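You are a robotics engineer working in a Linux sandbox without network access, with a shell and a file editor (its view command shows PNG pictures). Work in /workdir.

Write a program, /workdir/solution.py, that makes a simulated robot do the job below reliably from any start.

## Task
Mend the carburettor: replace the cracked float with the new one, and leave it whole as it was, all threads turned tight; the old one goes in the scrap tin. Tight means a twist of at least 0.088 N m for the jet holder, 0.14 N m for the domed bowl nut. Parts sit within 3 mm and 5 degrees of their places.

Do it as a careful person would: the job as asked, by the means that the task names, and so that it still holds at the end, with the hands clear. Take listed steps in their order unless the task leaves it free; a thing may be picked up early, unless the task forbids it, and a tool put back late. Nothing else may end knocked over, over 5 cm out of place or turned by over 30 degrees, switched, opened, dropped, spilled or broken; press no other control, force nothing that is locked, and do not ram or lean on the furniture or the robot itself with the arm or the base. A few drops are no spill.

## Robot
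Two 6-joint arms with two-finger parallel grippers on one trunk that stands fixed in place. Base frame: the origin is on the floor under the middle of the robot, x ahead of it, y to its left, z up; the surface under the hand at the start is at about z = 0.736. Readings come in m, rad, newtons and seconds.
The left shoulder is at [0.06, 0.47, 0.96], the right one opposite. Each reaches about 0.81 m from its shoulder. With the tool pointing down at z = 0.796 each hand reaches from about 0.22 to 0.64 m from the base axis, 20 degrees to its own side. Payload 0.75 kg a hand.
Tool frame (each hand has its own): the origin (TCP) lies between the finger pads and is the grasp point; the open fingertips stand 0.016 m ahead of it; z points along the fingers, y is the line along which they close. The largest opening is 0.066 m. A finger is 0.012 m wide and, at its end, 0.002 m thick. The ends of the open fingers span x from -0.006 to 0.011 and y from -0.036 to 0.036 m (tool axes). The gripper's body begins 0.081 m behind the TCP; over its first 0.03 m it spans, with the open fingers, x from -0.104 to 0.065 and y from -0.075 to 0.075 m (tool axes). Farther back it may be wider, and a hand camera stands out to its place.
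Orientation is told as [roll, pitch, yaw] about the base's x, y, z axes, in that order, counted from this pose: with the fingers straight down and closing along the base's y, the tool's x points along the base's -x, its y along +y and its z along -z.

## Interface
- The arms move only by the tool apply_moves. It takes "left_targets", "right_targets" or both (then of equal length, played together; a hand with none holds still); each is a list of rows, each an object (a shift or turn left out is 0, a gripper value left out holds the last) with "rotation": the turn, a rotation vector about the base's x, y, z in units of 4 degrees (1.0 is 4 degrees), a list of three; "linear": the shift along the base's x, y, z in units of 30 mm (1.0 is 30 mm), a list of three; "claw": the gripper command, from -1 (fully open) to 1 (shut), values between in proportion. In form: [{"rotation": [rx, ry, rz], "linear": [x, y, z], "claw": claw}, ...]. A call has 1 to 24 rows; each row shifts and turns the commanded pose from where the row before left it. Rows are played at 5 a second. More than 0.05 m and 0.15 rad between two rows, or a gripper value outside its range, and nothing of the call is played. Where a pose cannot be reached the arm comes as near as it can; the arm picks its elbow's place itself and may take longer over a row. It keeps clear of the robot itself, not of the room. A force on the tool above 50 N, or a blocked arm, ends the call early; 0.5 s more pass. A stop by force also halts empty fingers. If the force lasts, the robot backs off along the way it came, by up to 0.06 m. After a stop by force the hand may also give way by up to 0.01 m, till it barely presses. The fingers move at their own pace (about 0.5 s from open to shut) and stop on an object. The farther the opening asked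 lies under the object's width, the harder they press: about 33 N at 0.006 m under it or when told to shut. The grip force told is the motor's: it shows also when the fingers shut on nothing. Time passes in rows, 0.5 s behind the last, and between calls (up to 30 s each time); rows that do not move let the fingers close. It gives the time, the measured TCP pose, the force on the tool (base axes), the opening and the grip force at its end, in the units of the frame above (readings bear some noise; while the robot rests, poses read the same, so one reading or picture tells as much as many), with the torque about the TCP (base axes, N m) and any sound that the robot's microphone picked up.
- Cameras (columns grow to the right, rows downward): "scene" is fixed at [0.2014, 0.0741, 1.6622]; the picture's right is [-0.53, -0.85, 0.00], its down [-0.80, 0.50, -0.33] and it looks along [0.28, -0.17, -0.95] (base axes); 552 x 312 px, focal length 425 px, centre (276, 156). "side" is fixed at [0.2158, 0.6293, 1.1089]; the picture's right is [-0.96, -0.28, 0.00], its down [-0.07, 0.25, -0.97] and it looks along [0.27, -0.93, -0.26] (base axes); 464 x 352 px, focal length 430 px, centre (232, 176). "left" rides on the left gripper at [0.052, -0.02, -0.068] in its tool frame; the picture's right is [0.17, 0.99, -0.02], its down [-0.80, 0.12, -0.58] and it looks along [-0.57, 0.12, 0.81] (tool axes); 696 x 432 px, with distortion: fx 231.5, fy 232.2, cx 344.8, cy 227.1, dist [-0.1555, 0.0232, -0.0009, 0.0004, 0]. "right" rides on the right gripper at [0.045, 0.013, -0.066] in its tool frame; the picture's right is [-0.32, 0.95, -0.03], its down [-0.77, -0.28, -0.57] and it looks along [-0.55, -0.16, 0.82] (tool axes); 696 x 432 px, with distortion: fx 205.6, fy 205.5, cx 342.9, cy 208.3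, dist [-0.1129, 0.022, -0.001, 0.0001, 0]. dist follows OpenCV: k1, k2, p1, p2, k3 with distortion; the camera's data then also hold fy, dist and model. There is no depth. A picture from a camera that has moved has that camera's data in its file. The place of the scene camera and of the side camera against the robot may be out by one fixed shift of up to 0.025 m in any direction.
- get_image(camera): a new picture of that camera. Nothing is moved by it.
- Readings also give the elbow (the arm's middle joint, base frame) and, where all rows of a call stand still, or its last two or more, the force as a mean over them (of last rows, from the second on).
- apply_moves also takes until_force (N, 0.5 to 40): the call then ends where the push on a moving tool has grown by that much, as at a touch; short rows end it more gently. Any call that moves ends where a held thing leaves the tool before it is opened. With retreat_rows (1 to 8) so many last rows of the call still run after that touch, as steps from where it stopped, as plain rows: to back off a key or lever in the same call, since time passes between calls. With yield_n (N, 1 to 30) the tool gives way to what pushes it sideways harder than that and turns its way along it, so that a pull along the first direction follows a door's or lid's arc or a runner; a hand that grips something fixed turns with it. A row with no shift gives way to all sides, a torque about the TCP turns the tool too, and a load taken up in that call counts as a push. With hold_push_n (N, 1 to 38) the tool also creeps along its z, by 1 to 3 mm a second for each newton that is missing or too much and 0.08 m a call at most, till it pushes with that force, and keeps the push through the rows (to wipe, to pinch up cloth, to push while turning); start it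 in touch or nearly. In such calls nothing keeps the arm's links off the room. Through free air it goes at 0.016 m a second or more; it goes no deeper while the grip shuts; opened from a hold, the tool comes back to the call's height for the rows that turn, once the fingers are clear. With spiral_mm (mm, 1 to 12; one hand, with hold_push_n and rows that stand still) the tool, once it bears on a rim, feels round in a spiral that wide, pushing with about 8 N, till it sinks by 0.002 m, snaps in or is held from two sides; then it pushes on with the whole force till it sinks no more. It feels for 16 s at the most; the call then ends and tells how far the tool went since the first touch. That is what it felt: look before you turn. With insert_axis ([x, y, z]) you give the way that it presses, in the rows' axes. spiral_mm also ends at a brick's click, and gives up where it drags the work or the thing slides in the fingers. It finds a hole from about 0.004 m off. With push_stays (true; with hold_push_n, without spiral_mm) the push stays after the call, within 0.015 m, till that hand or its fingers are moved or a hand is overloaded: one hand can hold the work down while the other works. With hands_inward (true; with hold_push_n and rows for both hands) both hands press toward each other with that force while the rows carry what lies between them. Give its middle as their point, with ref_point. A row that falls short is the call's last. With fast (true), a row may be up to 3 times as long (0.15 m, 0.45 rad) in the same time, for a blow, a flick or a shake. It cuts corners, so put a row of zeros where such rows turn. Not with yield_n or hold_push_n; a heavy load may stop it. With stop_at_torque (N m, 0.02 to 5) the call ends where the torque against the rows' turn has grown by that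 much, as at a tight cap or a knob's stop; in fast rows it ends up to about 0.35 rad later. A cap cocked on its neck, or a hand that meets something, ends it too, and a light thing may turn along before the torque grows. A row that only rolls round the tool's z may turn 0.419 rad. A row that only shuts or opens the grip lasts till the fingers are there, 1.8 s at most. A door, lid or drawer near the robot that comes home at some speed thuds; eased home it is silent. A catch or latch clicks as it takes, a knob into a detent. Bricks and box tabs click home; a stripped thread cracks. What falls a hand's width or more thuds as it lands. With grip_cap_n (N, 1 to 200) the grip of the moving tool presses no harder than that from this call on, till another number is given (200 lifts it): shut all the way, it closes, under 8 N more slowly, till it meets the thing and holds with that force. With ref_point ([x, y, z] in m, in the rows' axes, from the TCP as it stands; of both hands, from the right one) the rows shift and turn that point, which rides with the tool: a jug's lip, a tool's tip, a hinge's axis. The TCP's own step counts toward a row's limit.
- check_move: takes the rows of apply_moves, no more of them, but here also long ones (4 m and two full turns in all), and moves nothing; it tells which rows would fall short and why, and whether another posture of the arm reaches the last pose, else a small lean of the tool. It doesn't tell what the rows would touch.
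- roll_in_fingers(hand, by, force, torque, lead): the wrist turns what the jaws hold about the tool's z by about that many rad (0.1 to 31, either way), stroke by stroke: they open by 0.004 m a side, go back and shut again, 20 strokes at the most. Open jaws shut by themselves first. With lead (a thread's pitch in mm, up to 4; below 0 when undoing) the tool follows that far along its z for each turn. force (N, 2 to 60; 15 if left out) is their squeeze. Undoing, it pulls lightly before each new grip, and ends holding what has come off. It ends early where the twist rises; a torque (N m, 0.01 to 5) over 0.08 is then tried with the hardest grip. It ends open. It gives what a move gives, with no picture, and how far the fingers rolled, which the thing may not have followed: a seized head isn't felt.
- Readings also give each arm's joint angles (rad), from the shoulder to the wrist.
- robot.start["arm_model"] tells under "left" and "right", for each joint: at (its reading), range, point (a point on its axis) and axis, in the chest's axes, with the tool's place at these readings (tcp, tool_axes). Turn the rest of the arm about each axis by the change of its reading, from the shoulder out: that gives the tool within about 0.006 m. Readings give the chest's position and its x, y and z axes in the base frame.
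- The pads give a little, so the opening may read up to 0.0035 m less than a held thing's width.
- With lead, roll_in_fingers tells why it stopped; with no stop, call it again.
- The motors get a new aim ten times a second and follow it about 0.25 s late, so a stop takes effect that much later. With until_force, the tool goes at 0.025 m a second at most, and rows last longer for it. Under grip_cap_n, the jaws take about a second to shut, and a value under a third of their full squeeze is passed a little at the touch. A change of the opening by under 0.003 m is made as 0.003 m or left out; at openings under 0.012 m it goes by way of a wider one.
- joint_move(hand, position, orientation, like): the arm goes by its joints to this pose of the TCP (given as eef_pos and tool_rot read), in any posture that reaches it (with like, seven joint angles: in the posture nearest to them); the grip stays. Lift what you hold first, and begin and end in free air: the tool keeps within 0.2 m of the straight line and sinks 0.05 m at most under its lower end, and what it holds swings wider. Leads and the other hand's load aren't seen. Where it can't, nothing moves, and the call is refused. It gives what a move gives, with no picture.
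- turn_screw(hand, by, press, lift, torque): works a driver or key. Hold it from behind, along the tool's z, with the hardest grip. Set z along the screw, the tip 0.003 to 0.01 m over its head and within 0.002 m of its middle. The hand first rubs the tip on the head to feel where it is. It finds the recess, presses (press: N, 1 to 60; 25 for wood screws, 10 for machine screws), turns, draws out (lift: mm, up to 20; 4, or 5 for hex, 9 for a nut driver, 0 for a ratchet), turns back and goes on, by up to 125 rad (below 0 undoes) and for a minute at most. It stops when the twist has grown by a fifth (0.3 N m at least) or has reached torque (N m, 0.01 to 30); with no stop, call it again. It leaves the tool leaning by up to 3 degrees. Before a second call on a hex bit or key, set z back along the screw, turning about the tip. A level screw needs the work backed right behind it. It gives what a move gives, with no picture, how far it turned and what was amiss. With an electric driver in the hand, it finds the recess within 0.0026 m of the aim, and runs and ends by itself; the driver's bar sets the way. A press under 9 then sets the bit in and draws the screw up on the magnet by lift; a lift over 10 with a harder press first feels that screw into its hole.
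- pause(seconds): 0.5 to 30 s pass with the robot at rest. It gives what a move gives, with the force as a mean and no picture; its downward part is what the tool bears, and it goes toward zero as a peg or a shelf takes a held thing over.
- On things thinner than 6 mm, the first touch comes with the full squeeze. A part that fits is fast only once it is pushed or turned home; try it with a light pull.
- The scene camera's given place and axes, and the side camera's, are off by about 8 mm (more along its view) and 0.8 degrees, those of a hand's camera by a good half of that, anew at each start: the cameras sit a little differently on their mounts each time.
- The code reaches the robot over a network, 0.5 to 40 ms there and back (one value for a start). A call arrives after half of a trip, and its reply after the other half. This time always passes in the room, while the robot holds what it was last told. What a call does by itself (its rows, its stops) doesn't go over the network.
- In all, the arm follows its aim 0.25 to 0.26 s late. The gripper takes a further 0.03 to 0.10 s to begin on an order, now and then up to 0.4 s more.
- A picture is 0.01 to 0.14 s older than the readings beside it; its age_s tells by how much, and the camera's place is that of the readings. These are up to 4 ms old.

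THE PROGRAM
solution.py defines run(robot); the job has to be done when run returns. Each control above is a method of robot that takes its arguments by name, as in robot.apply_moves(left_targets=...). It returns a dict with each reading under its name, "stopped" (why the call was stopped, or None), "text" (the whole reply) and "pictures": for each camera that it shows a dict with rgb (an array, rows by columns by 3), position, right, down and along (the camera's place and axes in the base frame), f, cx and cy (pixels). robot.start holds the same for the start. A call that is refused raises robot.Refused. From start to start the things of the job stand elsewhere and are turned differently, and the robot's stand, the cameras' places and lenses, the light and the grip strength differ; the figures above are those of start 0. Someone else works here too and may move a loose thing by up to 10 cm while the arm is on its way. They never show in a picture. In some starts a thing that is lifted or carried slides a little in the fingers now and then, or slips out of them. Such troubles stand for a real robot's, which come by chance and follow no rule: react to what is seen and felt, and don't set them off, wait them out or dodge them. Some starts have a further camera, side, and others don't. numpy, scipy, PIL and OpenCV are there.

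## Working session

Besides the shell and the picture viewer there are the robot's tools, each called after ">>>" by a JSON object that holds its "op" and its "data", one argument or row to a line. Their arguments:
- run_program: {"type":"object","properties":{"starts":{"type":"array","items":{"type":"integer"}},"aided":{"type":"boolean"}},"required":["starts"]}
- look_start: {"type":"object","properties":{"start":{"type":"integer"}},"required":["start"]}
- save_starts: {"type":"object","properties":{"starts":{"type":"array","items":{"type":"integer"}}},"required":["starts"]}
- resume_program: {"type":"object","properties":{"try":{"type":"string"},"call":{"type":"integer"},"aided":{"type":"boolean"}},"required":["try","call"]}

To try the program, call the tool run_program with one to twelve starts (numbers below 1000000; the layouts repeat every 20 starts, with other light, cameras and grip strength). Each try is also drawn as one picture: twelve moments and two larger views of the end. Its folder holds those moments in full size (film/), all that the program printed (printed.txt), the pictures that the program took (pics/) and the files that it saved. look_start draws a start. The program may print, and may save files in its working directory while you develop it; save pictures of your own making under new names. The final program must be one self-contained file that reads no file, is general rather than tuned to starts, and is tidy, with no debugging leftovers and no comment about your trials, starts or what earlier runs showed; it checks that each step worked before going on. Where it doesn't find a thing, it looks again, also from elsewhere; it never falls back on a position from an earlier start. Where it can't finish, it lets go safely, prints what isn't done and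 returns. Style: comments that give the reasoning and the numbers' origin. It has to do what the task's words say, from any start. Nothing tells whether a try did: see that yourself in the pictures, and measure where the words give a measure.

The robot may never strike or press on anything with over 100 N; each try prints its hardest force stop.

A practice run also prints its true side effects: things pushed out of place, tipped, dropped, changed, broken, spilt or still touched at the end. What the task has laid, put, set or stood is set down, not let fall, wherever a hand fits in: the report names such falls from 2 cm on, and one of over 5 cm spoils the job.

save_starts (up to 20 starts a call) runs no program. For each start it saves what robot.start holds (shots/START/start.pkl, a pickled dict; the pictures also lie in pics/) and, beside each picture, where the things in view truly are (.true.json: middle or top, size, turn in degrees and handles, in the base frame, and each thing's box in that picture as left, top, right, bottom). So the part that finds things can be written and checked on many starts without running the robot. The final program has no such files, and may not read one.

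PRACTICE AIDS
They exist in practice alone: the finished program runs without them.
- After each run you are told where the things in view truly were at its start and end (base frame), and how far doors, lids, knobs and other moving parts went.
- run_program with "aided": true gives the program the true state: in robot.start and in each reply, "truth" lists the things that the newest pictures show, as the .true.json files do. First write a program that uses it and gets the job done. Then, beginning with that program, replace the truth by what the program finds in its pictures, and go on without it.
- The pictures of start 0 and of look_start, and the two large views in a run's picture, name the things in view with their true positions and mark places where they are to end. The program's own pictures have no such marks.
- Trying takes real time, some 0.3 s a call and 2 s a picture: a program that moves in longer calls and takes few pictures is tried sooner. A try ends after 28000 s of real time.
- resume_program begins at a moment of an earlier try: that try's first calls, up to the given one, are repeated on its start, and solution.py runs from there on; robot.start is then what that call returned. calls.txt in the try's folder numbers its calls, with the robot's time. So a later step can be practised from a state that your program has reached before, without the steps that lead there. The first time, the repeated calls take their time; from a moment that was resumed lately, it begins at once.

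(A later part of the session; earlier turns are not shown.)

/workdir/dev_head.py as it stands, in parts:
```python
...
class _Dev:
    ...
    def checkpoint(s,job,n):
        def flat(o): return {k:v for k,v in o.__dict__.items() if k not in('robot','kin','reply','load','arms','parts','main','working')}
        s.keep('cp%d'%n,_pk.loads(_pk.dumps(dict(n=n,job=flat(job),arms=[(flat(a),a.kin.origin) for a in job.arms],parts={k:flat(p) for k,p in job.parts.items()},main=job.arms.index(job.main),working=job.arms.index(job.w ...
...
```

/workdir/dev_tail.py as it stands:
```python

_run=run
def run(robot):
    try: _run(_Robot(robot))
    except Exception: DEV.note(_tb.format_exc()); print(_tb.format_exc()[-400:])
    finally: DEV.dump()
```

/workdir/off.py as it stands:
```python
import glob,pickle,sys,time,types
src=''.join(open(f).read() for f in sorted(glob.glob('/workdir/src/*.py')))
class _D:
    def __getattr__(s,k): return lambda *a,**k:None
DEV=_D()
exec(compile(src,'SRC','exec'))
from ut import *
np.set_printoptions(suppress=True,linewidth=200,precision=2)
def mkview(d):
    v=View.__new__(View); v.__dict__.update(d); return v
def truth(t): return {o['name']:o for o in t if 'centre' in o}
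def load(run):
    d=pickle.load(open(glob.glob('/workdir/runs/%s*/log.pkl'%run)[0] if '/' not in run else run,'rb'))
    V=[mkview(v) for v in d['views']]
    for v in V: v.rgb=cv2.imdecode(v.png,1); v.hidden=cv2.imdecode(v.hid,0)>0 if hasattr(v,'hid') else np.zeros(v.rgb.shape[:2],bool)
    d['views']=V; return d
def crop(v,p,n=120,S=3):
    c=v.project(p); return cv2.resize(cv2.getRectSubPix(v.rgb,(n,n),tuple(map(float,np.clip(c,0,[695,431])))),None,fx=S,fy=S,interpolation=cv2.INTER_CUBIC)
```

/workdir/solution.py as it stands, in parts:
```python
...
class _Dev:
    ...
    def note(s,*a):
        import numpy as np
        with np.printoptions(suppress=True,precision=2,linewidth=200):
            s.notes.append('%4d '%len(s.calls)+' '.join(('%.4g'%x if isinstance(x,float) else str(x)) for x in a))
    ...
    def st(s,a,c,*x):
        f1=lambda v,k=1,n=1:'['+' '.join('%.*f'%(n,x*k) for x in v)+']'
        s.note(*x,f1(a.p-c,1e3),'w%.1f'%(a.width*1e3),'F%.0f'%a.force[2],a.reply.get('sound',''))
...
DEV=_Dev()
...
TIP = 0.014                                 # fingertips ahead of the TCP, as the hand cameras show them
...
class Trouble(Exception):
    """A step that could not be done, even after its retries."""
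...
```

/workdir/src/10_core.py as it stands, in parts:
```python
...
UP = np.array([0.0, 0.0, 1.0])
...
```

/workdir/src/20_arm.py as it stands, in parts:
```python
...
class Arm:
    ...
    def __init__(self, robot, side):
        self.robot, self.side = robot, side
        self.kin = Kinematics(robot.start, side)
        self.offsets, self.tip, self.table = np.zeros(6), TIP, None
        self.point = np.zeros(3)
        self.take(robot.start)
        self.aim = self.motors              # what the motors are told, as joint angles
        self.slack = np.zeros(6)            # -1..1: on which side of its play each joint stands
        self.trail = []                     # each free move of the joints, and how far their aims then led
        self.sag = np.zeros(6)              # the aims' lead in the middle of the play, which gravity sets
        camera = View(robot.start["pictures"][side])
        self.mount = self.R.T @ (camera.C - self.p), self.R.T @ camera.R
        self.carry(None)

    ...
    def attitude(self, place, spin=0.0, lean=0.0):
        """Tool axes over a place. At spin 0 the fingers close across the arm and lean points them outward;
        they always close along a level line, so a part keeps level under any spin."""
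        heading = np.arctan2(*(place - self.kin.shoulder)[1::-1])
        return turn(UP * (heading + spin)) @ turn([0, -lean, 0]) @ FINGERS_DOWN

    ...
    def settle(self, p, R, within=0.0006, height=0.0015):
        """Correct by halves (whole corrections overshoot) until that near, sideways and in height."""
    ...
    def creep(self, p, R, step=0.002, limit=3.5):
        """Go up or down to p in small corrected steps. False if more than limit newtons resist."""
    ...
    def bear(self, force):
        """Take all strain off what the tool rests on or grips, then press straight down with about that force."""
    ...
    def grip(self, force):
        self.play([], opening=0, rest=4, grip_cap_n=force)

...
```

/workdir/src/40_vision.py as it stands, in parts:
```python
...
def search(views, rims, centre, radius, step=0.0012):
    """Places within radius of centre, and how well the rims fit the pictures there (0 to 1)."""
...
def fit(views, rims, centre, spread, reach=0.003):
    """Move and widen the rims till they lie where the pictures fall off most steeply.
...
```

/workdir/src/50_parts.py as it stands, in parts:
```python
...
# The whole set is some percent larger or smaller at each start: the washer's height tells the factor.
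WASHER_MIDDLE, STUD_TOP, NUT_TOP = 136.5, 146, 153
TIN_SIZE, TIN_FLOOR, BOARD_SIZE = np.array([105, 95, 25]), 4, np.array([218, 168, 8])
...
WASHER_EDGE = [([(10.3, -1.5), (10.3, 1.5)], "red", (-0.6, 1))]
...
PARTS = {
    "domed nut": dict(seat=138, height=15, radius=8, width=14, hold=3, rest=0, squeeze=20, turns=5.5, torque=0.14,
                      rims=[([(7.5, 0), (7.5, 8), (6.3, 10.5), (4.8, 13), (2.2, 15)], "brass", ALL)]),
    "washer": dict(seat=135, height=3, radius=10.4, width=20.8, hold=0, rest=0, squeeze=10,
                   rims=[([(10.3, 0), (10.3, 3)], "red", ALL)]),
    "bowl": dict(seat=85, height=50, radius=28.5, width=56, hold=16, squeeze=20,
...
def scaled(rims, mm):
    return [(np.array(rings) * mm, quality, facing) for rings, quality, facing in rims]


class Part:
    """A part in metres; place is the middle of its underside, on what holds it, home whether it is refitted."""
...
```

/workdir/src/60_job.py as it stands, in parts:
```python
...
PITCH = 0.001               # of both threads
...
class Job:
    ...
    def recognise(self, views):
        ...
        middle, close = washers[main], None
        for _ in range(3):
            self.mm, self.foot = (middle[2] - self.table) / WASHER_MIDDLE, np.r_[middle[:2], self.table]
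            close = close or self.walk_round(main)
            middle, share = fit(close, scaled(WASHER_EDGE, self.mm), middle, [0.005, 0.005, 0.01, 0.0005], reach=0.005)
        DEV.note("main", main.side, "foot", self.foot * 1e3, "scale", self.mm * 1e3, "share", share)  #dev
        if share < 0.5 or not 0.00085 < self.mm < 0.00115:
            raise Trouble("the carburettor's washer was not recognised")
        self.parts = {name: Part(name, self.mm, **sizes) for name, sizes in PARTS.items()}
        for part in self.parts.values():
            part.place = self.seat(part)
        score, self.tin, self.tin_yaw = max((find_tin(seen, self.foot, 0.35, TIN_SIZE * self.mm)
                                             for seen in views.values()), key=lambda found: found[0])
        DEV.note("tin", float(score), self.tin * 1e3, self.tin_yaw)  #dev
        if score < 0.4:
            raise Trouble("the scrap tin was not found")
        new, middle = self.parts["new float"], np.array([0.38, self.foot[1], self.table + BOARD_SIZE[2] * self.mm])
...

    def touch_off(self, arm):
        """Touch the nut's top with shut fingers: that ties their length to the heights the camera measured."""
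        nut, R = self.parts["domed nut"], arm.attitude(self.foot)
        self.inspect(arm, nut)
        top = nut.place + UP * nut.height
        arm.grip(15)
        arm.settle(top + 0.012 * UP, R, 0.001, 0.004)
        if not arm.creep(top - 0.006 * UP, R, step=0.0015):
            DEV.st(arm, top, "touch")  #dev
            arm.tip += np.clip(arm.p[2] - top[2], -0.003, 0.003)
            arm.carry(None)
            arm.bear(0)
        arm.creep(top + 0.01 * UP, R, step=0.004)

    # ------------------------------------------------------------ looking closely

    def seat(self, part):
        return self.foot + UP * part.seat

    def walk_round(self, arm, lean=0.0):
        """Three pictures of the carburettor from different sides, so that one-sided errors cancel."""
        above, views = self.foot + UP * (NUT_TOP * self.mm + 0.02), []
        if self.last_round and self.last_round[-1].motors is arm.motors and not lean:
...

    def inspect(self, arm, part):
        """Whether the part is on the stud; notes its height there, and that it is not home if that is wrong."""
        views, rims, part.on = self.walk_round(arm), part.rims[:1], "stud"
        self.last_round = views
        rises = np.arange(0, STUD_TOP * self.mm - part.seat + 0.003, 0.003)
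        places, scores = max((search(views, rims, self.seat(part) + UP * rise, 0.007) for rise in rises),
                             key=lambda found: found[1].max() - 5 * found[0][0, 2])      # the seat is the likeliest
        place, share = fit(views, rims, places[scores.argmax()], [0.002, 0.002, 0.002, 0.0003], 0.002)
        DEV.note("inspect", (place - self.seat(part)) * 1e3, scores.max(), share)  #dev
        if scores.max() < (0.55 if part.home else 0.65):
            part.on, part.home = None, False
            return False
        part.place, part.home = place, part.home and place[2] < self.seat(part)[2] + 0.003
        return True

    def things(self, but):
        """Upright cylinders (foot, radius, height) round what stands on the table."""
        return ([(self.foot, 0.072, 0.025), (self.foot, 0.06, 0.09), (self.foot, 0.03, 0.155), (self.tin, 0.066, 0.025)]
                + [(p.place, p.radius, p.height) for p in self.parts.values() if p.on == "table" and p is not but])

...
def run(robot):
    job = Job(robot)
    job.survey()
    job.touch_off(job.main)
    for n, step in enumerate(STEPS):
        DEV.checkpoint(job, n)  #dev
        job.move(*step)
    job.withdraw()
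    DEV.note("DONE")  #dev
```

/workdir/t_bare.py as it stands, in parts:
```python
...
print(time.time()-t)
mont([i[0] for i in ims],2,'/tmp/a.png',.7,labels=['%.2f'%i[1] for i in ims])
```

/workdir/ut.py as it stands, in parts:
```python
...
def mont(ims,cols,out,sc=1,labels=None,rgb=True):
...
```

>>> {"op": "run_program", "data": {
  "starts": [8,35,5,113,117,114,100,101,102,103,104,106],
  "aided": true
}}

```text
start 8: the program ran to its end; ended at 206 s after 116 calls; force stops 0; side effects: the hand isn't clear of carb nut; picture: runs/020_start8/film.png
truly, at the start (base frame, m): carburettor body middle [0.371, 0.011, 0.818], turned -85.0 degrees; float middle [0.402, -0.224, 0.763], turned -49.0 degrees; float bowl middle [0.371, 0.011, 0.855], turned -85.0 degrees; red fibre washer middle [0.371, 0.011, 0.881], turned -85.0 degrees; domed bowl nut middle [0.371, 0.011, 0.89], turned -85.0 degrees; scrap tin top [0.44, 0.175, 0.751], turned -39.0 degrees; carburettor parts board middle [0.447, -0.18, 0.755], turned -75.0 degrees; scrap tin middle [0.44, 0.175, 0.759], turned -39.0 degrees; carburettor leaflet middle [0.723, 0.058, 0.88], turned -74.0 degrees
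truly, at the end (base frame, m): carburettor body middle [0.371, 0.011, 0.818], turned -85.0 degrees; float middle [0.402, -0.224, 0.763], turned -49.0 degrees; float bowl middle [0.371, 0.011, 0.855], turned -85.0 degrees; red fibre washer middle [0.371, 0.011, 0.881], turned -85.0 degrees; domed bowl nut middle [0.371, 0.011, 0.89], turned -85.0 degrees; scrap tin top [0.44, 0.175, 0.751], turned -39.0 degrees; scrap tin middle [0.44, 0.175, 0.759], turned -39.0 degrees; carburettor parts board middle [0.447, -0.18, 0.755], turned -75.0 degrees; carburettor leaflet middle [0.723, 0.058, 0.88], turned -74.0 degrees
()},main=job.arms.index(job.main),working=job.arms.index(job.working)))))
                              ~~~~~~~~~^^^^^^^^^^^^^^^^^^^^^^^^^^^^^^^^^^^^^^^^^^^^^^^^^^^^^^^^^^^^^^^^^^^^^^^^^^^^^^^^^^^^^^^^^^^^^^^^^^^^^^^^^^^^^^^^^^^^^^^^^^^^^^^^^^^^^^^^^^^^^^^^^^^^^^^^^^^^^^^^^^^^^^^^^^^^^^^^^^^^^^^^^^
_pickle.PicklingError: Can't pickle <class '<run_path>.View'>: import of module '<run_path>' failed

start 35: the program ran to its end; ended at 208 s after 116 calls; force stops 0; side effects: the hand isn't clear of carb nut; picture: runs/020_start35/film.png
truly, at the start (base frame, m): carburettor body middle [0.371, -0.155, 0.813], turned -82.0 degrees; float middle [0.346, -0.294, 0.759], turned 3.0 degrees; float bowl middle [0.371, -0.155, 0.849], turned -82.0 degrees; red fibre washer middle [0.371, -0.155, 0.874], turned -82.0 degrees; domed bowl nut middle [0.371, -0.155, 0.883], turned -82.0 degrees; scrap tin top [0.4, -0.022, 0.747], turned -106.0 degrees; scrap tin middle [0.4, -0.022, 0.755], turned -106.0 degrees; carburettor parts board middle [0.371, -0.391, 0.751], turned -94.0 degrees
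truly, at the end (base frame, m): carburettor body middle [0.371, -0.155, 0.813], turned -82.0 degrees; float middle [0.346, -0.294, 0.759], turned 3.0 degrees; float bowl middle [0.371, -0.155, 0.849], turned -82.0 degrees; red fibre washer middle [0.371, -0.155, 0.874], turned -82.0 degrees; domed bowl nut middle [0.371, -0.155, 0.883], turned -82.0 degrees; scrap tin top [0.4, -0.022, 0.747], turned -106.0 degrees; scrap tin middle [0.4, -0.022, 0.755], turned -106.0 degrees; carburettor parts board middle [0.371, -0.391, 0.751], turned -94.0 degrees; carburettor leaflet middle [0.708, -0.121, 0.876], turned -95.0 degrees
()},main=job.arms.index(job.main),working=job.arms.index(job.working)))))
                              ~~~~~~~~~^^^^^^^^^^^^^^^^^^^^^^^^^^^^^^^^^^^^^^^^^^^^^^^^^^^^^^^^^^^^^^^^^^^^^^^^^^^^^^^^^^^^^^^^^^^^^^^^^^^^^^^^^^^^^^^^^^^^^^^^^^^^^^^^^^^^^^^^^^^^^^^^^^^^^^^^^^^^^^^^^^^^^^^^^^^^^^^^^^^^^^^^^^
_pickle.PicklingError: Can't pickle <class '<run_path>.View'>: import of module '<run_path>' failed

start 5: the program ran to its end; ended at 208 s after 123 calls; force stops 0; side effects: the hand isn't clear of carb nut; picture: runs/020_start5/film.png
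truly, at the start (base frame, m): carburettor body middle [0.318, -0.075, 0.809], turned -87.0 degrees; float middle [0.287, -0.24, 0.754], turned 175.0 degrees; float bowl middle [0.318, -0.075, 0.846], turned -87.0 degrees; red fibre washer middle [0.318, -0.075, 0.871], turned -87.0 degrees; domed bowl nut middle [0.318, -0.075, 0.88], turned -87.0 degrees; scrap tin top [0.383, 0.067, 0.742], turned -66.0 degrees; scrap tin middle [0.383, 0.067, 0.75], turned -66.0 degrees; carburettor parts board middle [0.318, -0.271, 0.746], turned -95.0 degrees; carburettor leaflet middle [0.668, -0.163, 0.871], turned -84.0 degrees
truly, at the end (base frame, m): carburettor body middle [0.318, -0.075, 0.809], turned -87.0 degrees; float middle [0.287, -0.24, 0.754], turned 175.0 degrees; float bowl middle [0.318, -0.075, 0.846], turned -87.0 degrees; red fibre washer middle [0.318, -0.075, 0.871], turned -87.0 degrees; domed bowl nut middle [0.318, -0.075, 0.88], turned -87.0 degrees; scrap tin top [0.383, 0.067, 0.742], turned -66.0 degrees; scrap tin middle [0.383, 0.067, 0.75], turned -66.0 degrees; carburettor parts board middle [0.318, -0.271, 0.746], turned -95.0 degrees; carburettor leaflet middle [0.668, -0.163, 0.871], turned -84.0 degrees
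()},main=job.arms.index(job.main),working=job.arms.index(job.working)))))
                              ~~~~~~~~~^^^^^^^^^^^^^^^^^^^^^^^^^^^^^^^^^^^^^^^^^^^^^^^^^^^^^^^^^^^^^^^^^^^^^^^^^^^^^^^^^^^^^^^^^^^^^^^^^^^^^^^^^^^^^^^^^^^^^^^^^^^^^^^^^^^^^^^^^^^^^^^^^^^^^^^^^^^^^^^^^^^^^^^^^^^^^^^^^^^^^^^^^^
_pickle.PicklingError: Can't pickle <class '<run_path>.View'>: import of module '<run_path>' failed

start 113: the program ran to its end; ended at 198 s after 114 calls; force stops 0; side effects: the hand isn't clear of carb nut; picture: runs/020_start113/film.png
truly, at the start (base frame, m): carburettor body middle [0.478, -0.074, 0.806], turned -81.0 degrees; float middle [0.447, -0.289, 0.75], turned 30.0 degrees; float bowl middle [0.478, -0.074, 0.843], turned -81.0 degrees; red fibre washer middle [0.478, -0.074, 0.869], turned -81.0 degrees; domed bowl nut middle [0.478, -0.074, 0.878], turned -81.0 degrees; scrap tin top [0.464, 0.076, 0.738], turned -89.0 degrees; carburettor parts board middle [0.499, -0.296, 0.742], turned -82.0 degrees; scrap tin middle [0.464, 0.076, 0.747], turned -89.0 degrees
truly, at the end (base frame, m): carburettor body middle [0.478, -0.074, 0.806], turned -81.0 degrees; float middle [0.447, -0.289, 0.75], turned 30.0 degrees; float bowl middle [0.478, -0.074, 0.843], turned -81.0 degrees; red fibre washer middle [0.478, -0.074, 0.869], turned -81.0 degrees; domed bowl nut middle [0.478, -0.074, 0.878], turned -81.0 degrees; scrap tin top [0.464, 0.076, 0.738], turned -89.0 degrees; scrap tin middle [0.464, 0.076, 0.747], turned -89.0 degrees; carburettor leaflet middle [0.735, -0.019, 0.867], turned -78.0 degrees; carburettor parts board middle [0.499, -0.296, 0.742], turned -82.0 degrees
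()},main=job.arms.index(job.main),working=job.arms.index(job.working)))))
                              ~~~~~~~~~^^^^^^^^^^^^^^^^^^^^^^^^^^^^^^^^^^^^^^^^^^^^^^^^^^^^^^^^^^^^^^^^^^^^^^^^^^^^^^^^^^^^^^^^^^^^^^^^^^^^^^^^^^^^^^^^^^^^^^^^^^^^^^^^^^^^^^^^^^^^^^^^^^^^^^^^^^^^^^^^^^^^^^^^^^^^^^^^^^^^^^^^^^
_pickle.PicklingError: Can't pickle <class '<run_path>.View'>: import of module '<run_path>' failed

start 117: the program ran to its end; ended at 202 s after 117 calls; force stops 0; side effects: the hand isn't clear of carb nut; picture: runs/020_start117/film.png
truly, at the start (base frame, m): carburettor body middle [0.312, 0.14, 0.817], turned -70.0 degrees; float middle [0.33, -0.017, 0.764], turned 51.0 degrees; float bowl middle [0.312, 0.14, 0.852], turned -70.0 degrees; domed bowl nut middle [0.312, 0.14, 0.885], turned -70.0 degrees; scrap tin top [0.342, 0.279, 0.753], turned -73.0 degrees; scrap tin middle [0.342, 0.279, 0.762], turned -73.0 degrees; carburettor leaflet middle [0.672, 0.206, 0.881], turned -77.0 degrees
truly, at the end (base frame, m): carburettor body middle [0.312, 0.14, 0.817], turned -70.0 degrees; float middle [0.33, -0.017, 0.764], turned 51.0 degrees; float bowl middle [0.312, 0.14, 0.852], turned -70.0 degrees; red fibre washer middle [0.312, 0.14, 0.876], turned -70.0 degrees; domed bowl nut middle [0.312, 0.14, 0.885], turned -70.0 degrees; scrap tin top [0.342, 0.279, 0.753], turned -73.0 degrees; scrap tin middle [0.342, 0.279, 0.762], turned -73.0 degrees; carburettor parts board middle [0.393, -0.105, 0.756], turned -78.0 degrees; carburettor leaflet middle [0.672, 0.206, 0.881], turned -77.0 degrees
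()},main=job.arms.index(job.main),working=job.arms.index(job.working)))))
                              ~~~~~~~~~^^^^^^^^^^^^^^^^^^^^^^^^^^^^^^^^^^^^^^^^^^^^^^^^^^^^^^^^^^^^^^^^^^^^^^^^^^^^^^^^^^^^^^^^^^^^^^^^^^^^^^^^^^^^^^^^^^^^^^^^^^^^^^^^^^^^^^^^^^^^^^^^^^^^^^^^^^^^^^^^^^^^^^^^^^^^^^^^^^^^^^^^^^
_pickle.PicklingError: Can't pickle <class '<run_path>.View'>: import of module '<run_path>' failed

start 114: the program ran to its end; ended at 211 s after 126 calls; force stops 0; side effects: the hand isn't clear of carb nut; picture: runs/020_start114/film.png
truly, at the start (base frame, m): carburettor body middle [0.373, 0.069, 0.812], turned -77.0 degrees; float middle [0.354, -0.153, 0.757], turned -43.0 degrees; float bowl middle [0.373, 0.069, 0.849], turned -77.0 degrees; red fibre washer middle [0.373, 0.069, 0.875], turned -77.0 degrees; domed bowl nut middle [0.373, 0.069, 0.884], turned -77.0 degrees; scrap tin top [0.473, 0.204, 0.744], turned -84.0 degrees; scrap tin middle [0.473, 0.204, 0.753], turned -84.0 degrees; carburettor parts board middle [0.39, -0.186, 0.748], turned -109.0 degrees
truly, at the end (base frame, m): carburettor body middle [0.373, 0.069, 0.812], turned -77.0 degrees; float middle [0.354, -0.153, 0.757], turned -43.0 degrees; float bowl middle [0.373, 0.069, 0.849], turned -77.0 degrees; red fibre washer middle [0.373, 0.069, 0.875], turned -77.0 degrees; domed bowl nut middle [0.373, 0.069, 0.884], turned -77.0 degrees; scrap tin top [0.473, 0.204, 0.744], turned -84.0 degrees; scrap tin middle [0.473, 0.204, 0.753], turned -84.0 degrees; carburettor parts board middle [0.39, -0.186, 0.748], turned -109.0 degrees; carburettor leaflet middle [0.753, 0.11, 0.873], turned -79.0 degrees
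()},main=job.arms.index(job.main),working=job.arms.index(job.working)))))
                              ~~~~~~~~~^^^^^^^^^^^^^^^^^^^^^^^^^^^^^^^^^^^^^^^^^^^^^^^^^^^^^^^^^^^^^^^^^^^^^^^^^^^^^^^^^^^^^^^^^^^^^^^^^^^^^^^^^^^^^^^^^^^^^^^^^^^^^^^^^^^^^^^^^^^^^^^^^^^^^^^^^^^^^^^^^^^^^^^^^^^^^^^^^^^^^^^^^^
_pickle.PicklingError: Can't pickle <class '<run_path>.View'>: import of module '<run_path>' failed

start 100: the program ran to its end; ended at 206 s after 119 calls; force stops 0; side effects: the hand isn't clear of carb nut; picture: runs/020_start100/film.png
truly, at the start (base frame, m): carburettor body middle [0.418, -0.059, 0.809], turned -107.0 degrees; float middle [0.272, -0.254, 0.752], turned -121.0 degrees; float bowl middle [0.418, -0.059, 0.846], turned -107.0 degrees; red fibre washer middle [0.418, -0.059, 0.872], turned -107.0 degrees; domed bowl nut middle [0.418, -0.059, 0.881], turned -107.0 degrees; scrap tin top [0.491, 0.059, 0.74], turned -85.0 degrees; scrap tin middle [0.491, 0.059, 0.749], turned -85.0 degrees; carburettor parts board middle [0.321, -0.283, 0.744], turned -104.0 degrees
truly, at the end (base frame, m): carburettor body middle [0.418, -0.059, 0.809], turned -107.0 degrees; float middle [0.272, -0.254, 0.752], turned -121.0 degrees; float bowl middle [0.418, -0.059, 0.846], turned -107.0 degrees; red fibre washer middle [0.418, -0.059, 0.872], turned -107.0 degrees; domed bowl nut middle [0.418, -0.059, 0.881], turned -107.0 degrees; scrap tin top [0.491, 0.059, 0.74], turned -85.0 degrees; scrap tin middle [0.491, 0.059, 0.749], turned -85.0 degrees; carburettor parts board middle [0.321, -0.283, 0.744], turned -104.0 degrees; carburettor leaflet middle [0.729, -0.12, 0.868], turned -101.0 degrees
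()},main=job.arms.index(job.main),working=job.arms.index(job.working)))))
                              ~~~~~~~~~^^^^^^^^^^^^^^^^^^^^^^^^^^^^^^^^^^^^^^^^^^^^^^^^^^^^^^^^^^^^^^^^^^^^^^^^^^^^^^^^^^^^^^^^^^^^^^^^^^^^^^^^^^^^^^^^^^^^^^^^^^^^^^^^^^^^^^^^^^^^^^^^^^^^^^^^^^^^^^^^^^^^^^^^^^^^^^^^^^^^^^^^^^
_pickle.PicklingError: Can't pickle <class '<run_path>.View'>: import of module '<run_path>' failed

start 101: the program ran to its end; ended at 211 s after 122 calls; force stops 0; side effects: the hand isn't clear of carb nut; picture: runs/020_start101/film.png
truly, at the start (base frame, m): carburettor body middle [0.435, -0.051, 0.806], turned -96.0 degrees; float middle [0.373, -0.168, 0.749], turned -100.0 degrees; float bowl middle [0.435, -0.051, 0.843], turned -96.0 degrees; red fibre washer middle [0.435, -0.051, 0.87], turned -96.0 degrees; domed bowl nut middle [0.435, -0.051, 0.879], turned -96.0 degrees; scrap tin top [0.467, 0.115, 0.736], turned -73.0 degrees; scrap tin middle [0.467, 0.115, 0.744], turned -73.0 degrees; carburettor parts board middle [0.401, -0.26, 0.74], turned -93.0 degrees
truly, at the end (base frame, m): carburettor body middle [0.435, -0.051, 0.806], turned -96.0 degrees; float middle [0.373, -0.168, 0.749], turned -100.0 degrees; float bowl middle [0.435, -0.051, 0.843], turned -96.0 degrees; red fibre washer middle [0.435, -0.051, 0.87], turned -96.0 degrees; domed bowl nut middle [0.435, -0.051, 0.879], turned -96.0 degrees; scrap tin top [0.467, 0.115, 0.736], turned -73.0 degrees; scrap tin middle [0.467, 0.115, 0.744], turned -73.0 degrees; carburettor parts board middle [0.401, -0.26, 0.74], turned -93.0 degrees; carburettor leaflet middle [0.728, -0.104, 0.865], turned -95.0 degrees
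()},main=job.arms.index(job.main),working=job.arms.index(job.working)))))
                              ~~~~~~~~~^^^^^^^^^^^^^^^^^^^^^^^^^^^^^^^^^^^^^^^^^^^^^^^^^^^^^^^^^^^^^^^^^^^^^^^^^^^^^^^^^^^^^^^^^^^^^^^^^^^^^^^^^^^^^^^^^^^^^^^^^^^^^^^^^^^^^^^^^^^^^^^^^^^^^^^^^^^^^^^^^^^^^^^^^^^^^^^^^^^^^^^^^^
_pickle.PicklingError: Can't pickle <class '<run_path>.View'>: import of module '<run_path>' failed

start 102: the program ran to its end; ended at 209 s after 122 calls; force stops 0; side effects: the hand isn't clear of carb nut; picture: runs/020_start102/film.png
truly, at the start (base frame, m): carburettor body middle [0.345, -0.001, 0.817], turned -79.0 degrees; float middle [0.404, -0.256, 0.762], turned -23.0 degrees; float bowl middle [0.345, -0.001, 0.854], turned -79.0 degrees; red fibre washer middle [0.345, -0.001, 0.879], turned -79.0 degrees; domed bowl nut middle [0.345, -0.001, 0.888], turned -79.0 degrees; scrap tin top [0.479, 0.072, 0.75], turned -102.0 degrees; scrap tin middle [0.479, 0.072, 0.758], turned -102.0 degrees; carburettor parts board middle [0.451, -0.285, 0.754], turned -85.0 degrees
truly, at the end (base frame, m): carburettor body middle [0.345, -0.001, 0.817], turned -79.0 degrees; float middle [0.404, -0.256, 0.762], turned -23.0 degrees; float bowl middle [0.345, -0.001, 0.854], turned -79.0 degrees; red fibre washer middle [0.345, -0.001, 0.879], turned -79.0 degrees; domed bowl nut middle [0.345, -0.001, 0.888], turned -79.0 degrees; scrap tin top [0.479, 0.072, 0.75], turned -102.0 degrees; scrap tin middle [0.479, 0.072, 0.758], turned -102.0 degrees; carburettor parts board middle [0.451, -0.285, 0.754], turned -85.0 degrees; carburettor leaflet middle [0.748, 0.022, 0.878], turned -85.0 degrees
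()},main=job.arms.index(job.main),working=job.arms.index(job.working)))))
                              ~~~~~~~~~^^^^^^^^^^^^^^^^^^^^^^^^^^^^^^^^^^^^^^^^^^^^^^^^^^^^^^^^^^^^^^^^^^^^^^^^^^^^^^^^^^^^^^^^^^^^^^^^^^^^^^^^^^^^^^^^^^^^^^^^^^^^^^^^^^^^^^^^^^^^^^^^^^^^^^^^^^^^^^^^^^^^^^^^^^^^^^^^^^^^^^^^^^
_pickle.PicklingError: Can't pickle <class '<run_path>.View'>: import of module '<run_path>' failed

start 103: the program ran to its end; ended at 203 s after 115 calls; force stops 0; side effects: the hand isn't clear of carb nut; picture: runs/020_start103/film.png
truly, at the start (base frame, m): carburettor body middle [0.327, 0.028, 0.806], turned -111.0 degrees; float middle [0.286, -0.176, 0.75], turned 71.0 degrees; float bowl middle [0.327, 0.028, 0.844], turned -111.0 degrees; red fibre washer middle [0.327, 0.028, 0.87], turned -111.0 degrees; domed bowl nut middle [0.327, 0.028, 0.879], turned -111.0 degrees; scrap tin top [0.376, 0.204, 0.737], turned -72.0 degrees; carburettor parts board middle [0.337, -0.197, 0.741], turned -93.0 degrees; scrap tin middle [0.376, 0.204, 0.746], turned -72.0 degrees; carburettor leaflet middle [0.633, 0.04, 0.866], turned -90.0 degrees
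truly, at the end (base frame, m): carburettor body middle [0.327, 0.028, 0.806], turned -111.0 degrees; float middle [0.286, -0.176, 0.75], turned 71.0 degrees; float bowl middle [0.327, 0.028, 0.844], turned -111.0 degrees; red fibre washer middle [0.327, 0.028, 0.87], turned -111.0 degrees; domed bowl nut middle [0.327, 0.028, 0.879], turned -111.0 degrees; scrap tin top [0.376, 0.204, 0.737], turned -72.0 degrees; scrap tin middle [0.376, 0.204, 0.746], turned -72.0 degrees; carburettor parts board middle [0.337, -0.197, 0.741], turned -93.0 degrees; carburettor leaflet middle [0.633, 0.04, 0.866], turned -90.0 degrees
()},main=job.arms.index(job.main),working=job.arms.index(job.working)))))
                              ~~~~~~~~~^^^^^^^^^^^^^^^^^^^^^^^^^^^^^^^^^^^^^^^^^^^^^^^^^^^^^^^^^^^^^^^^^^^^^^^^^^^^^^^^^^^^^^^^^^^^^^^^^^^^^^^^^^^^^^^^^^^^^^^^^^^^^^^^^^^^^^^^^^^^^^^^^^^^^^^^^^^^^^^^^^^^^^^^^^^^^^^^^^^^^^^^^^
_pickle.PicklingError: Can't pickle <class '<run_path>.View'>: import of module '<run_path>' failed

start 104: the program ran to its end; ended at 199 s after 110 calls; force stops 0; side effects: the hand isn't clear of carb nut; picture: runs/020_start104/film.png
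truly, at the start (base frame, m): carburettor body middle [0.373, -0.108, 0.82], turned -83.0 degrees; float middle [0.324, -0.29, 0.765], turned 153.0 degrees; float bowl middle [0.373, -0.108, 0.857], turned -83.0 degrees; red fibre washer middle [0.373, -0.108, 0.883], turned -83.0 degrees; domed bowl nut middle [0.373, -0.108, 0.891], turned -83.0 degrees; scrap tin top [0.386, 0.045, 0.753], turned -83.0 degrees; scrap tin middle [0.386, 0.045, 0.761], turned -83.0 degrees; carburettor parts board middle [0.328, -0.345, 0.757], turned -103.0 degrees; carburettor leaflet middle [0.71, -0.144, 0.881], turned -108.0 degrees
truly, at the end (base frame, m): carburettor body middle [0.373, -0.107, 0.82], turned -83.0 degrees; float middle [0.324, -0.29, 0.765], turned 153.0 degrees; float bowl middle [0.373, -0.108, 0.857], turned -83.0 degrees; red fibre washer middle [0.373, -0.108, 0.883], turned -83.0 degrees; domed bowl nut middle [0.373, -0.107, 0.891], turned -83.0 degrees; scrap tin top [0.386, 0.045, 0.753], turned -83.0 degrees; scrap tin middle [0.386, 0.045, 0.761], turned -83.0 degrees; carburettor parts board middle [0.328, -0.345, 0.757], turned -103.0 degrees; carburettor leaflet middle [0.71, -0.144, 0.881], turned -108.0 degrees
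()},main=job.arms.index(job.main),working=job.arms.index(job.working)))))
                              ~~~~~~~~~^^^^^^^^^^^^^^^^^^^^^^^^^^^^^^^^^^^^^^^^^^^^^^^^^^^^^^^^^^^^^^^^^^^^^^^^^^^^^^^^^^^^^^^^^^^^^^^^^^^^^^^^^^^^^^^^^^^^^^^^^^^^^^^^^^^^^^^^^^^^^^^^^^^^^^^^^^^^^^^^^^^^^^^^^^^^^^^^^^^^^^^^^^
_pickle.PicklingError: Can't pickle <class '<run_path>.View'>: import of module '<run_path>' failed

start 106: the program ran to its end; ended at 204 s after 115 calls; force stops 0; side effects: the hand isn't clear of carb nut; picture: runs/020_start106/film.png
truly, at the start (base frame, m): carburettor body middle [0.322, -0.087, 0.814], turned -106.0 degrees; float middle [0.275, -0.252, 0.759], turned 162.0 degrees; float bowl middle [0.322, -0.087, 0.851], turned -106.0 degrees; red fibre washer middle [0.322, -0.087, 0.876], turned -106.0 degrees; domed bowl nut middle [0.322, -0.087, 0.885], turned -106.0 degrees; scrap tin top [0.358, 0.086, 0.747], turned -94.0 degrees; scrap tin middle [0.358, 0.086, 0.755], turned -94.0 degrees; carburettor parts board middle [0.308, -0.275, 0.751], turned -92.0 degrees; carburettor leaflet middle [0.656, -0.139, 0.876], turned -100.0 degrees
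truly, at the end (base frame, m): carburettor body middle [0.322, -0.087, 0.814], turned -106.0 degrees; float middle [0.275, -0.252, 0.759], turned 162.0 degrees; float bowl middle [0.322, -0.087, 0.851], turned -106.0 degrees; red fibre washer middle [0.322, -0.087, 0.876], turned -106.0 degrees; domed bowl nut middle [0.322, -0.087, 0.885], turned -106.0 degrees; scrap tin top [0.358, 0.086, 0.747], turned -94.0 degrees; scrap tin middle [0.358, 0.086, 0.755], turned -94.0 degrees; carburettor parts board middle [0.308, -0.275, 0.751], turned -92.0 degrees; carburettor leaflet middle [0.656, -0.139, 0.876], turned -100.0 degrees
()},main=job.arms.index(job.main),working=job.arms.index(job.working)))))
                              ~~~~~~~~~^^^^^^^^^^^^^^^^^^^^^^^^^^^^^^^^^^^^^^^^^^^^^^^^^^^^^^^^^^^^^^^^^^^^^^^^^^^^^^^^^^^^^^^^^^^^^^^^^^^^^^^^^^^^^^^^^^^^^^^^^^^^^^^^^^^^^^^^^^^^^^^^^^^^^^^^^^^^^^^^^^^^^^^^^^^^^^^^^^^^^^^^^^
_pickle.PicklingError: Can't pickle <class '<run_path>.View'>: import of module '<run_path>' failed
```

```bash
cd /workdir; sed -i "s/'main','working')}/'main','working','last_round')}/" dev_head.py && sed -i 's/print(_tb.format_exc()\[-400:\])/print(_tb.format_exc().splitlines()[-1])/' dev_tail.py
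for d in runs/020*; do echo -n "${d:14} $(stat -c %y $d/notes.txt | cut -c12-16) "; grep -E "RESURVEY|main|tin|float|inspect|touch" $d/notes.txt | grep -v "File\|job\|keep" | sed 's/^ *[0-9]* //; s/foot \[[^]]*\]//; s/\(tin [0-9.]*\).*/\1/; s/\(float [0-9. ]*\).*/\1/; s/w0.0//' | tr '\n' ' '; echo; done
```

```text
100 15:46 main right  scale 0.9932 share 0.8431 tin 0.763 float 1 0.4507  inspect [-0.29 -0.02  1.79] 0.7378 0.625 touch [0.0 0.7 -1.5]  F10  
101 15:46 main right  scale 0.986 share 1 tin 0.8426 float 0.9972 0.4435  inspect [-0.3   0.05  1.6 ] 0.9466 0.7569 touch [0.1 0.5 0.9]  F11  
102 15:47 main right  scale 0.9489 share 0.8333 tin 0.9275 float 0.982 0.3823  inspect [0.   0.06 2.14] 0.8574 0.6875 touch [1.1 -0.5 0.4]  F9  
103 15:47 main left  scale 0.9946 share 0.9901 tin 0.613 float 0.7832 0.4997  inspect [0.07 0.22 0.16] 0.9688 0.7917 touch [-0.2 -1.1 -0.6]  F8  
104 15:47 main right  scale 0.9617 share 0.8235 tin 0.8122 float 0.982 0.4658  inspect [-0.12 -0.18  1.84] 0.7826 0.6875 touch [0.5 -0.9 -1.5]  F8  
106 15:47 main right  scale 0.9605 share 0.9109 tin 0.7757 float 1 0.5061  inspect [-0.09 -0.01  1.23] 0.8633 0.7917 touch [0.2 -0.3 -0.0]  F7  
113 15:46 main right  scale 0.9909 share 1 tin 0.902 float 0.9802 0.4063  inspect [ 0.14 -0.34  2.32] 0.8306 0.6111 touch [1.1 0.4 -2.2]  F12  
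114 15:47 main left  scale 0.9862 share 1 tin 0.758 float 0.9991 0.3915  inspect [ 0.08 -0.    1.15] 0.9633 0.8889 touch [-0.2 0.4 -1.1]  F15  
117 15:46 main left  scale 0.9354 share 0.7426 tin 0.5922 float 1 0.5236  inspect [-0.22  0.1   1.68] 0.9558 0.6389 touch [-0.0 -0.5 -1.7]  F16  
35 15:47 main right  scale 0.9662 share 0.81 tin 0.8975 float 0.9976 0.469  inspect [-0.06 -0.04  0.33] 0.9142 0.7431 touch [0.5 0.5 -0.2]  F16  
5 15:47 main right  scale 0.9258 share 0.7353 tin 0.8808 float 0.9935 0.467  inspect [-0.15  0.68  3.13] 0.7472 0.6806 touch [0.4 -0.1 0.5]  F7  
8 15:47 main left  scale 0.9804 share 0.9902 tin 0.8161 float 0.9908 0.3896  inspect [-0.02 -0.1   0.76] 0.8617 0.8125 touch [0.4 -0.6 0.2]  F12  
```

```bash
cd /workdir && cat > /tmp/t.py <<'E'
import sys,re; sys.path.insert(0,'/workdir')
import off; from off import *
ims=[]
for f in sorted(glob.glob('runs/020*/log.pkl')):
    d=load(f); N=open(f.replace('log.pkl','notes.txt')).read(); T={}
    for c in d['calls']: T.update(truth(c['reply'].get('truth',[])))
    b=T['carburettor body']; zt=b['centre'][2]-b['size'][2]/2; s=T['carburettor parts board']['size'][0]/.22
    m=re.search(r'main (\w+) foot \[(.*?)\] scale ([\d.]+)',N); foot=np.array(m[2].split(),float)/1e3; mm=float(m[3])/1e3
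    n=int(re.search(r'(\d+) touch',N)[1]); zt_=d['calls'][n-1]['p'][2]; iz=float(re.search(r'inspect \[(.*?)\]',N)[1].split()[2])
    V=d['views'][-6:]; mid=foot+UP*136.5*mm; o=[]
    for rims,c0 in ((WASHER_EDGE,136.5),([([(10.3,-1.5),(10.3,1.5)],'red',(-.7,.3))],136.5),(PARTS['domed nut']['rims'],138),(PARTS['bowl']['rims'],85)):
        c,sh=fit(V,scaled(rims,s/1e3),foot+UP*c0*mm,[.003,.003,.01,.0005],.003); o.append((c[2]-foot[2])*1e3-c0*s)
    print(f[14:17],'s %.3f'%s,'true nut top/s %.1f wash %.1f'%((T['domed bowl nut']['centre'][2]+T['domed bowl nut']['size'][2]/2-zt)/s*1e3,(T['red fibre washer']['centre'][2]-zt)/s*1e3),'washer err %.1f nut err %.1f touch err %.1f'%((mm*1e3-s)*136.5,(mm*1e3-s)*138+iz,(zt_-foot[2])*1e3-153*s),np.array(o),'table %.1f'%((foot[2]-zt)*1e3))
    ims.append(crop(V[-1],mid,80,3))
mont(ims,6,'/tmp/a.png')
E
python3 /tmp/t.py
```

```text
100 s 0.991 true nut top/s 153.9 wash 137.2 washer err 0.3 nut err 2.1 touch err 0.6 [ 1.13  0.24 -3.28 -1.95] table 4.6
101 s 1.000 true nut top/s 154.0 wash 137.5 washer err -1.9 nut err -0.3 touch err 0.3 [-2.13 -1.11 -0.46 -5.33] table 2.1
102 s 0.973 true nut top/s 154.2 wash 137.2 washer err -3.3 nut err -1.1 touch err -1.1 [-3.29 -3.21 -1.51 -5.52] table 5.8
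103 s 0.995 true nut top/s 154.2 wash 137.6 washer err -0.1 nut err 0.0 touch err -0.5 [-0.28  0.47  0.51 -2.61] table 1.7
104 s 0.973 true nut top/s 154.2 wash 138.3 washer err -1.5 nut err 0.3 touch err -1.3 [-1.06  0.23 -6.1  -3.26] table 11.3
106 s 0.968 true nut top/s 154.4 wash 137.4 washer err -1.0 nut err 0.2 touch err 0.0 [-1.11 -0.79  0.03 -3.46] table 5.4
113 s 0.986 true nut top/s 154.1 wash 137.4 washer err 0.6 nut err 2.9 touch err 0.8 [0.68 1.56 4.36 0.35] table 3.9
114 s 0.982 true nut top/s 154.3 wash 137.5 washer err 0.6 nut err 1.8 touch err 0.8 [ 0.61  1.08  1.71 -2.52] table 2.7
117 s 0.932 true nut top/s 154.0 wash 136.8 washer err 0.5 nut err 2.2 touch err 0.5 [ 1.25  0.04  1.97 -0.97] table 1.0
35/ s 0.955 true nut top/s 154.5 wash 137.2 washer err 1.6 nut err 1.9 touch err 2.0 [ 1.79  1.96  1.98 -1.26] table 0.4
5/l s 0.968 true nut top/s 154.4 wash 137.4 washer err -5.8 nut err -2.7 touch err -2.9 [-4.02 -2.97 -8.03 -6.97] table 9.5
8/l s 0.973 true nut top/s 155.2 wash 138.3 washer err 1.0 nut err 1.8 touch err 2.1 [ 1.02  1.64  2.03 -1.8 ] table 2.5
```

```bash
cd /workdir && python3 - <<'E'
p='/workdir/src/60_job.py'; s=open(p).read()
a=s.index("    def touch_off"); b=s.index("    # ------------------------------------------------------------ looking closely")
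s=s[:a]+'''    def feel_height(self, arm):
        """Touch the nut's top with shut fingers; mirror images in the steel make the camera's figure unsure."""
        top, R = self.foot + UP * NUT_TOP * self.mm, arm.attitude(self.foot)
        arm.grip(15)
        arm.settle(top + 0.014 * UP, R, 0.001, 0.004)
        arm.creep(top - 0.007 * UP, R, step=0.0015)
        felt = arm.p[2]
        DEV.st(arm, top, "touch")  #dev
        arm.bear(0)
        arm.creep(top + 0.012 * UP, R, step=0.004)
        if abs(felt - top[2]) > 0.006:
            raise Trouble("the domed nut is not where the camera saw it")
        return felt - self.table

'''+s[b:]
s=s.replace('''        self.parts = {name: Part(''','''        self.mm = self.feel_height(main) / NUT_TOP
        self.parts = {name: Part(''').replace("    job.touch_off(job.main)\n","").replace("arm.tip","TIP")
a=s.index("    def inspect"); b=s.index("    def things")
s=s[:a]+'''    def inspect(self, arm, part):
        """Whether the part is on the stud: as low as it can go by itself, or else perched higher up."""
        self.last_round = views = self.walk_round(arm)
        low = self.seat(part) + UP * np.clip(part.place[2] - self.seat(part)[2], 0, part.turns * PITCH)
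        best, part.on = 0.55 if part.home else 0.62, None
        for rise in [0, *np.arange(0.006, self.table + STUD_TOP * self.mm + 0.003 - low[2], 0.003)]:
            score = search(views, part.rims[:1], low + UP * rise, 0.005)[1].max() - 0.15 * (rise > 0)
            DEV.note("inspect", rise, score) if rise == 0 or score > best else None  #dev
            if score > best:
                best, part.on, part.place = score, "stud", low + UP * rise
        part.home = part.home and part.on == "stud" and part.place[2] == low[2]
        return part.on == "stud"

'''+s[b:]
open(p,'w').write(s)
p='/workdir/src/20_arm.py'; s=open(p).read()
s=s.replace("self.offsets, self.tip, self.table = np.zeros(6), TIP, None","self.offsets, self.table = np.zeros(6), None").replace("self.tip","TIP")
open(p,'w').write(s)
p='/workdir/src/50_parts.py'; s=open(p).read(); open(p,'w').write(s.replace("136.5, 146, 153","136.5, 146, 153.3"))
E
python3 build.py dev; python3 -m pyflakes solution.py 2>&1 | head
```

```text
1478 lines
python3.13: No module named pyflakes
```

>>> {"op": "run_program", "data": {
  "starts": [8,35,5,113,117,114],
  "aided": true
}}

```text
start 8: the program ran to its end; ended at 3115 s after 2695 calls; force stops 0; side effects: none; picture: runs/021_start8/film.png
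truly, at the start (base frame, m): carburettor body middle [0.371, 0.011, 0.818], turned -85.0 degrees; float middle [0.402, -0.224, 0.763], turned -49.0 degrees; float bowl middle [0.371, 0.011, 0.855], turned -85.0 degrees; red fibre washer middle [0.371, 0.011, 0.881], turned -85.0 degrees; domed bowl nut middle [0.371, 0.011, 0.89], turned -85.0 degrees; scrap tin top [0.44, 0.175, 0.751], turned -39.0 degrees; carburettor parts board middle [0.447, -0.18, 0.755], turned -75.0 degrees; scrap tin middle [0.44, 0.175, 0.759], turned -39.0 degrees; carburettor leaflet middle [0.723, 0.058, 0.88], turned -74.0 degrees
truly, at the end (base frame, m): carburettor body middle [0.373, 0.014, 0.818], turned -81.0 degrees; float middle [0.373, 0.015, 0.842], turned -24.0 degrees; float bowl middle [0.373, 0.015, 0.855], turned -88.0 degrees; red fibre washer middle [0.374, 0.015, 0.881], turned -36.0 degrees; domed bowl nut middle [0.373, 0.014, 0.89], turned 54.0 degrees; cracked float middle [0.439, 0.174, 0.759], turned -65.0 degrees; scrap tin top [0.44, 0.175, 0.751], turned -39.0 degrees; scrap tin middle [0.44, 0.175, 0.759], turned -39.0 degrees; carburettor parts board middle [0.447, -0.18, 0.755], turned -75.0 degrees

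start 35: the program ran to its end; ended at 2895 s after 2453 calls; force stops 0; side effects: none; picture: runs/021_start35/film.png
truly, at the start (base frame, m): carburettor body middle [0.371, -0.155, 0.813], turned -82.0 degrees; float middle [0.346, -0.294, 0.759], turned 3.0 degrees; float bowl middle [0.371, -0.155, 0.849], turned -82.0 degrees; red fibre washer middle [0.371, -0.155, 0.874], turned -82.0 degrees; domed bowl nut middle [0.371, -0.155, 0.883], turned -82.0 degrees; scrap tin top [0.4, -0.022, 0.747], turned -106.0 degrees; scrap tin middle [0.4, -0.022, 0.755], turned -106.0 degrees; carburettor parts board middle [0.371, -0.391, 0.751], turned -94.0 degrees
truly, at the end (base frame, m): carburettor body middle [0.369, -0.156, 0.813], turned -82.0 degrees; float middle [0.369, -0.156, 0.836], turned 130.0 degrees; float bowl middle [0.37, -0.156, 0.849], turned -85.0 degrees; red fibre washer middle [0.369, -0.156, 0.874], turned -69.0 degrees; domed bowl nut middle [0.369, -0.156, 0.883], turned -104.0 degrees; cracked float middle [0.401, -0.021, 0.755], turned -74.0 degrees; scrap tin top [0.4, -0.022, 0.747], turned -106.0 degrees; carburettor parts board middle [0.371, -0.391, 0.751], turned -94.0 degrees

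start 5: the program ran to its end; ended at 986 s after 784 calls; force stops 1, the hardest at 51 N; side effects: none; picture: runs/021_start5/film.png
truly, at the start (base frame, m): carburettor body middle [0.318, -0.075, 0.809], turned -87.0 degrees; float middle [0.287, -0.24, 0.754], turned 175.0 degrees; float bowl middle [0.318, -0.075, 0.846], turned -87.0 degrees; red fibre washer middle [0.318, -0.075, 0.871], turned -87.0 degrees; domed bowl nut middle [0.318, -0.075, 0.88], turned -87.0 degrees; scrap tin top [0.383, 0.067, 0.742], turned -66.0 degrees; scrap tin middle [0.383, 0.067, 0.75], turned -66.0 degrees; carburettor parts board middle [0.318, -0.271, 0.746], turned -95.0 degrees; carburettor leaflet middle [0.668, -0.163, 0.871], turned -84.0 degrees
truly, at the end (base frame, m): carburettor body middle [0.317, -0.075, 0.809], turned -86.0 degrees; float middle [0.287, -0.24, 0.754], turned 175.0 degrees; baffle plate middle [0.317, -0.075, 0.847], turned -86.0 degrees; float bowl middle [0.395, -0.621, 0.762], turned -167.0 degrees; red fibre washer middle [0.397, -0.431, 0.74], turned -151.0 degrees; jet holder middle [0.317, -0.075, 0.857], turned -86.0 degrees; domed bowl nut middle [0.438, -0.29, 0.746], turned -66.0 degrees; cracked float middle [0.317, -0.076, 0.833], turned -86.0 degrees; scrap tin top [0.383, 0.067, 0.742], turned -66.0 degrees
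<run_path>.Mishap: the right arm was stopped on its way

start 113: the program ran to its end; ended at 1173 s after 916 calls; force stops 0; side effects: the hand isn't clear of carb jet; picture: runs/021_start113/film.png
truly, at the start (base frame, m): carburettor body middle [0.478, -0.074, 0.806], turned -81.0 degrees; float middle [0.447, -0.289, 0.75], turned 30.0 degrees; float bowl middle [0.478, -0.074, 0.843], turned -81.0 degrees; red fibre washer middle [0.478, -0.074, 0.869], turned -81.0 degrees; domed bowl nut middle [0.478, -0.074, 0.878], turned -81.0 degrees; scrap tin top [0.464, 0.076, 0.738], turned -89.0 degrees; carburettor parts board middle [0.499, -0.296, 0.742], turned -82.0 degrees; scrap tin middle [0.464, 0.076, 0.747], turned -89.0 degrees
truly, at the end (base frame, m): carburettor body middle [0.478, -0.074, 0.806], turned -79.0 degrees; float middle [0.447, -0.289, 0.75], turned 30.0 degrees; baffle plate middle [0.478, -0.074, 0.845], turned -79.0 degrees; float bowl middle [0.472, -0.577, 0.759], turned -138.0 degrees; red fibre washer middle [0.484, -0.455, 0.736], turned -66.0 degrees; jet holder middle [0.478, -0.074, 0.857], turned -179.0 degrees; domed bowl nut middle [0.359, -0.214, 0.742], turned -48.0 degrees; cracked float middle [0.478, -0.075, 0.83], turned -79.0 degrees; scrap tin top [0.464, 0.076, 0.738], turned -89.0 degrees; scrap tin middle [0.464, 0.076, 0.747], turned -89.0 degrees; carburettor leaflet middle [0.735, -0.019, 0.867], turned -78.0 degrees; carburettor parts board middle [0.499, -0.296, 0.742], turned -82.0 degrees
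<run_path>.Trouble: the right arm did not follow its command

start 117: the program ran to its end; ended at 995 s after 796 calls; force stops 0; side effects: carb bowl is still touched; picture: runs/021_start117/film.png
truly, at the start (base frame, m): carburettor body middle [0.312, 0.14, 0.817], turned -70.0 degrees; float middle [0.33, -0.017, 0.764], turned 51.0 degrees; float bowl middle [0.312, 0.14, 0.852], turned -70.0 degrees; domed bowl nut middle [0.312, 0.14, 0.885], turned -70.0 degrees; scrap tin top [0.342, 0.279, 0.753], turned -73.0 degrees; scrap tin middle [0.342, 0.279, 0.762], turned -73.0 degrees; carburettor leaflet middle [0.672, 0.206, 0.881], turned -77.0 degrees
truly, at the end (base frame, m): carburettor body middle [0.315, 0.138, 0.817], turned -69.0 degrees; float middle [0.33, -0.017, 0.764], turned 51.0 degrees; baffle plate middle [0.315, 0.138, 0.854], turned -69.0 degrees; float bowl middle [0.315, 0.139, 0.92], turned -67.0 degrees; red fibre washer middle [0.476, 0.255, 0.75], turned -50.0 degrees; domed bowl nut middle [0.458, 0.344, 0.756], turned 73.0 degrees; cracked float middle [0.315, 0.138, 0.839], turned -69.0 degrees; scrap tin top [0.342, 0.279, 0.753], turned -73.0 degrees; scrap tin middle [0.342, 0.279, 0.762], turned -73.0 degrees; carburettor parts board middle [0.393, -0.105, 0.756], turned -78.0 degrees; carburettor leaflet middle [0.672, 0.206, 0.881], turned -77.0 degrees
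<run_path>.Trouble: there is no free place for the bowl

start 114: the program ran to its end; ended at 3554 s after 3147 calls; force stops 0; side effects: none; picture: runs/021_start114/film.png
truly, at the start (base frame, m): carburettor body middle [0.373, 0.069, 0.812], turned -77.0 degrees; float middle [0.354, -0.153, 0.757], turned -43.0 degrees; float bowl middle [0.373, 0.069, 0.849], turned -77.0 degrees; red fibre washer middle [0.373, 0.069, 0.875], turned -77.0 degrees; domed bowl nut middle [0.373, 0.069, 0.884], turned -77.0 degrees; scrap tin top [0.473, 0.204, 0.744], turned -84.0 degrees; scrap tin middle [0.473, 0.204, 0.753], turned -84.0 degrees; carburettor parts board middle [0.39, -0.186, 0.748], turned -109.0 degrees
truly, at the end (base frame, m): carburettor body middle [0.373, 0.073, 0.812], turned -77.0 degrees; float middle [0.372, 0.073, 0.836], turned -27.0 degrees; float bowl middle [0.372, 0.073, 0.849], turned -77.0 degrees; red fibre washer middle [0.372, 0.073, 0.875], turned -69.0 degrees; domed bowl nut middle [0.373, 0.073, 0.884], turned -80.0 degrees; cracked float middle [0.474, 0.203, 0.753], turned -58.0 degrees; scrap tin top [0.473, 0.204, 0.744], turned -84.0 degrees; carburettor parts board middle [0.39, -0.186, 0.748], turned -109.0 degrees; scrap tin middle [0.473, 0.204, 0.753], turned -84.0 degrees
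```

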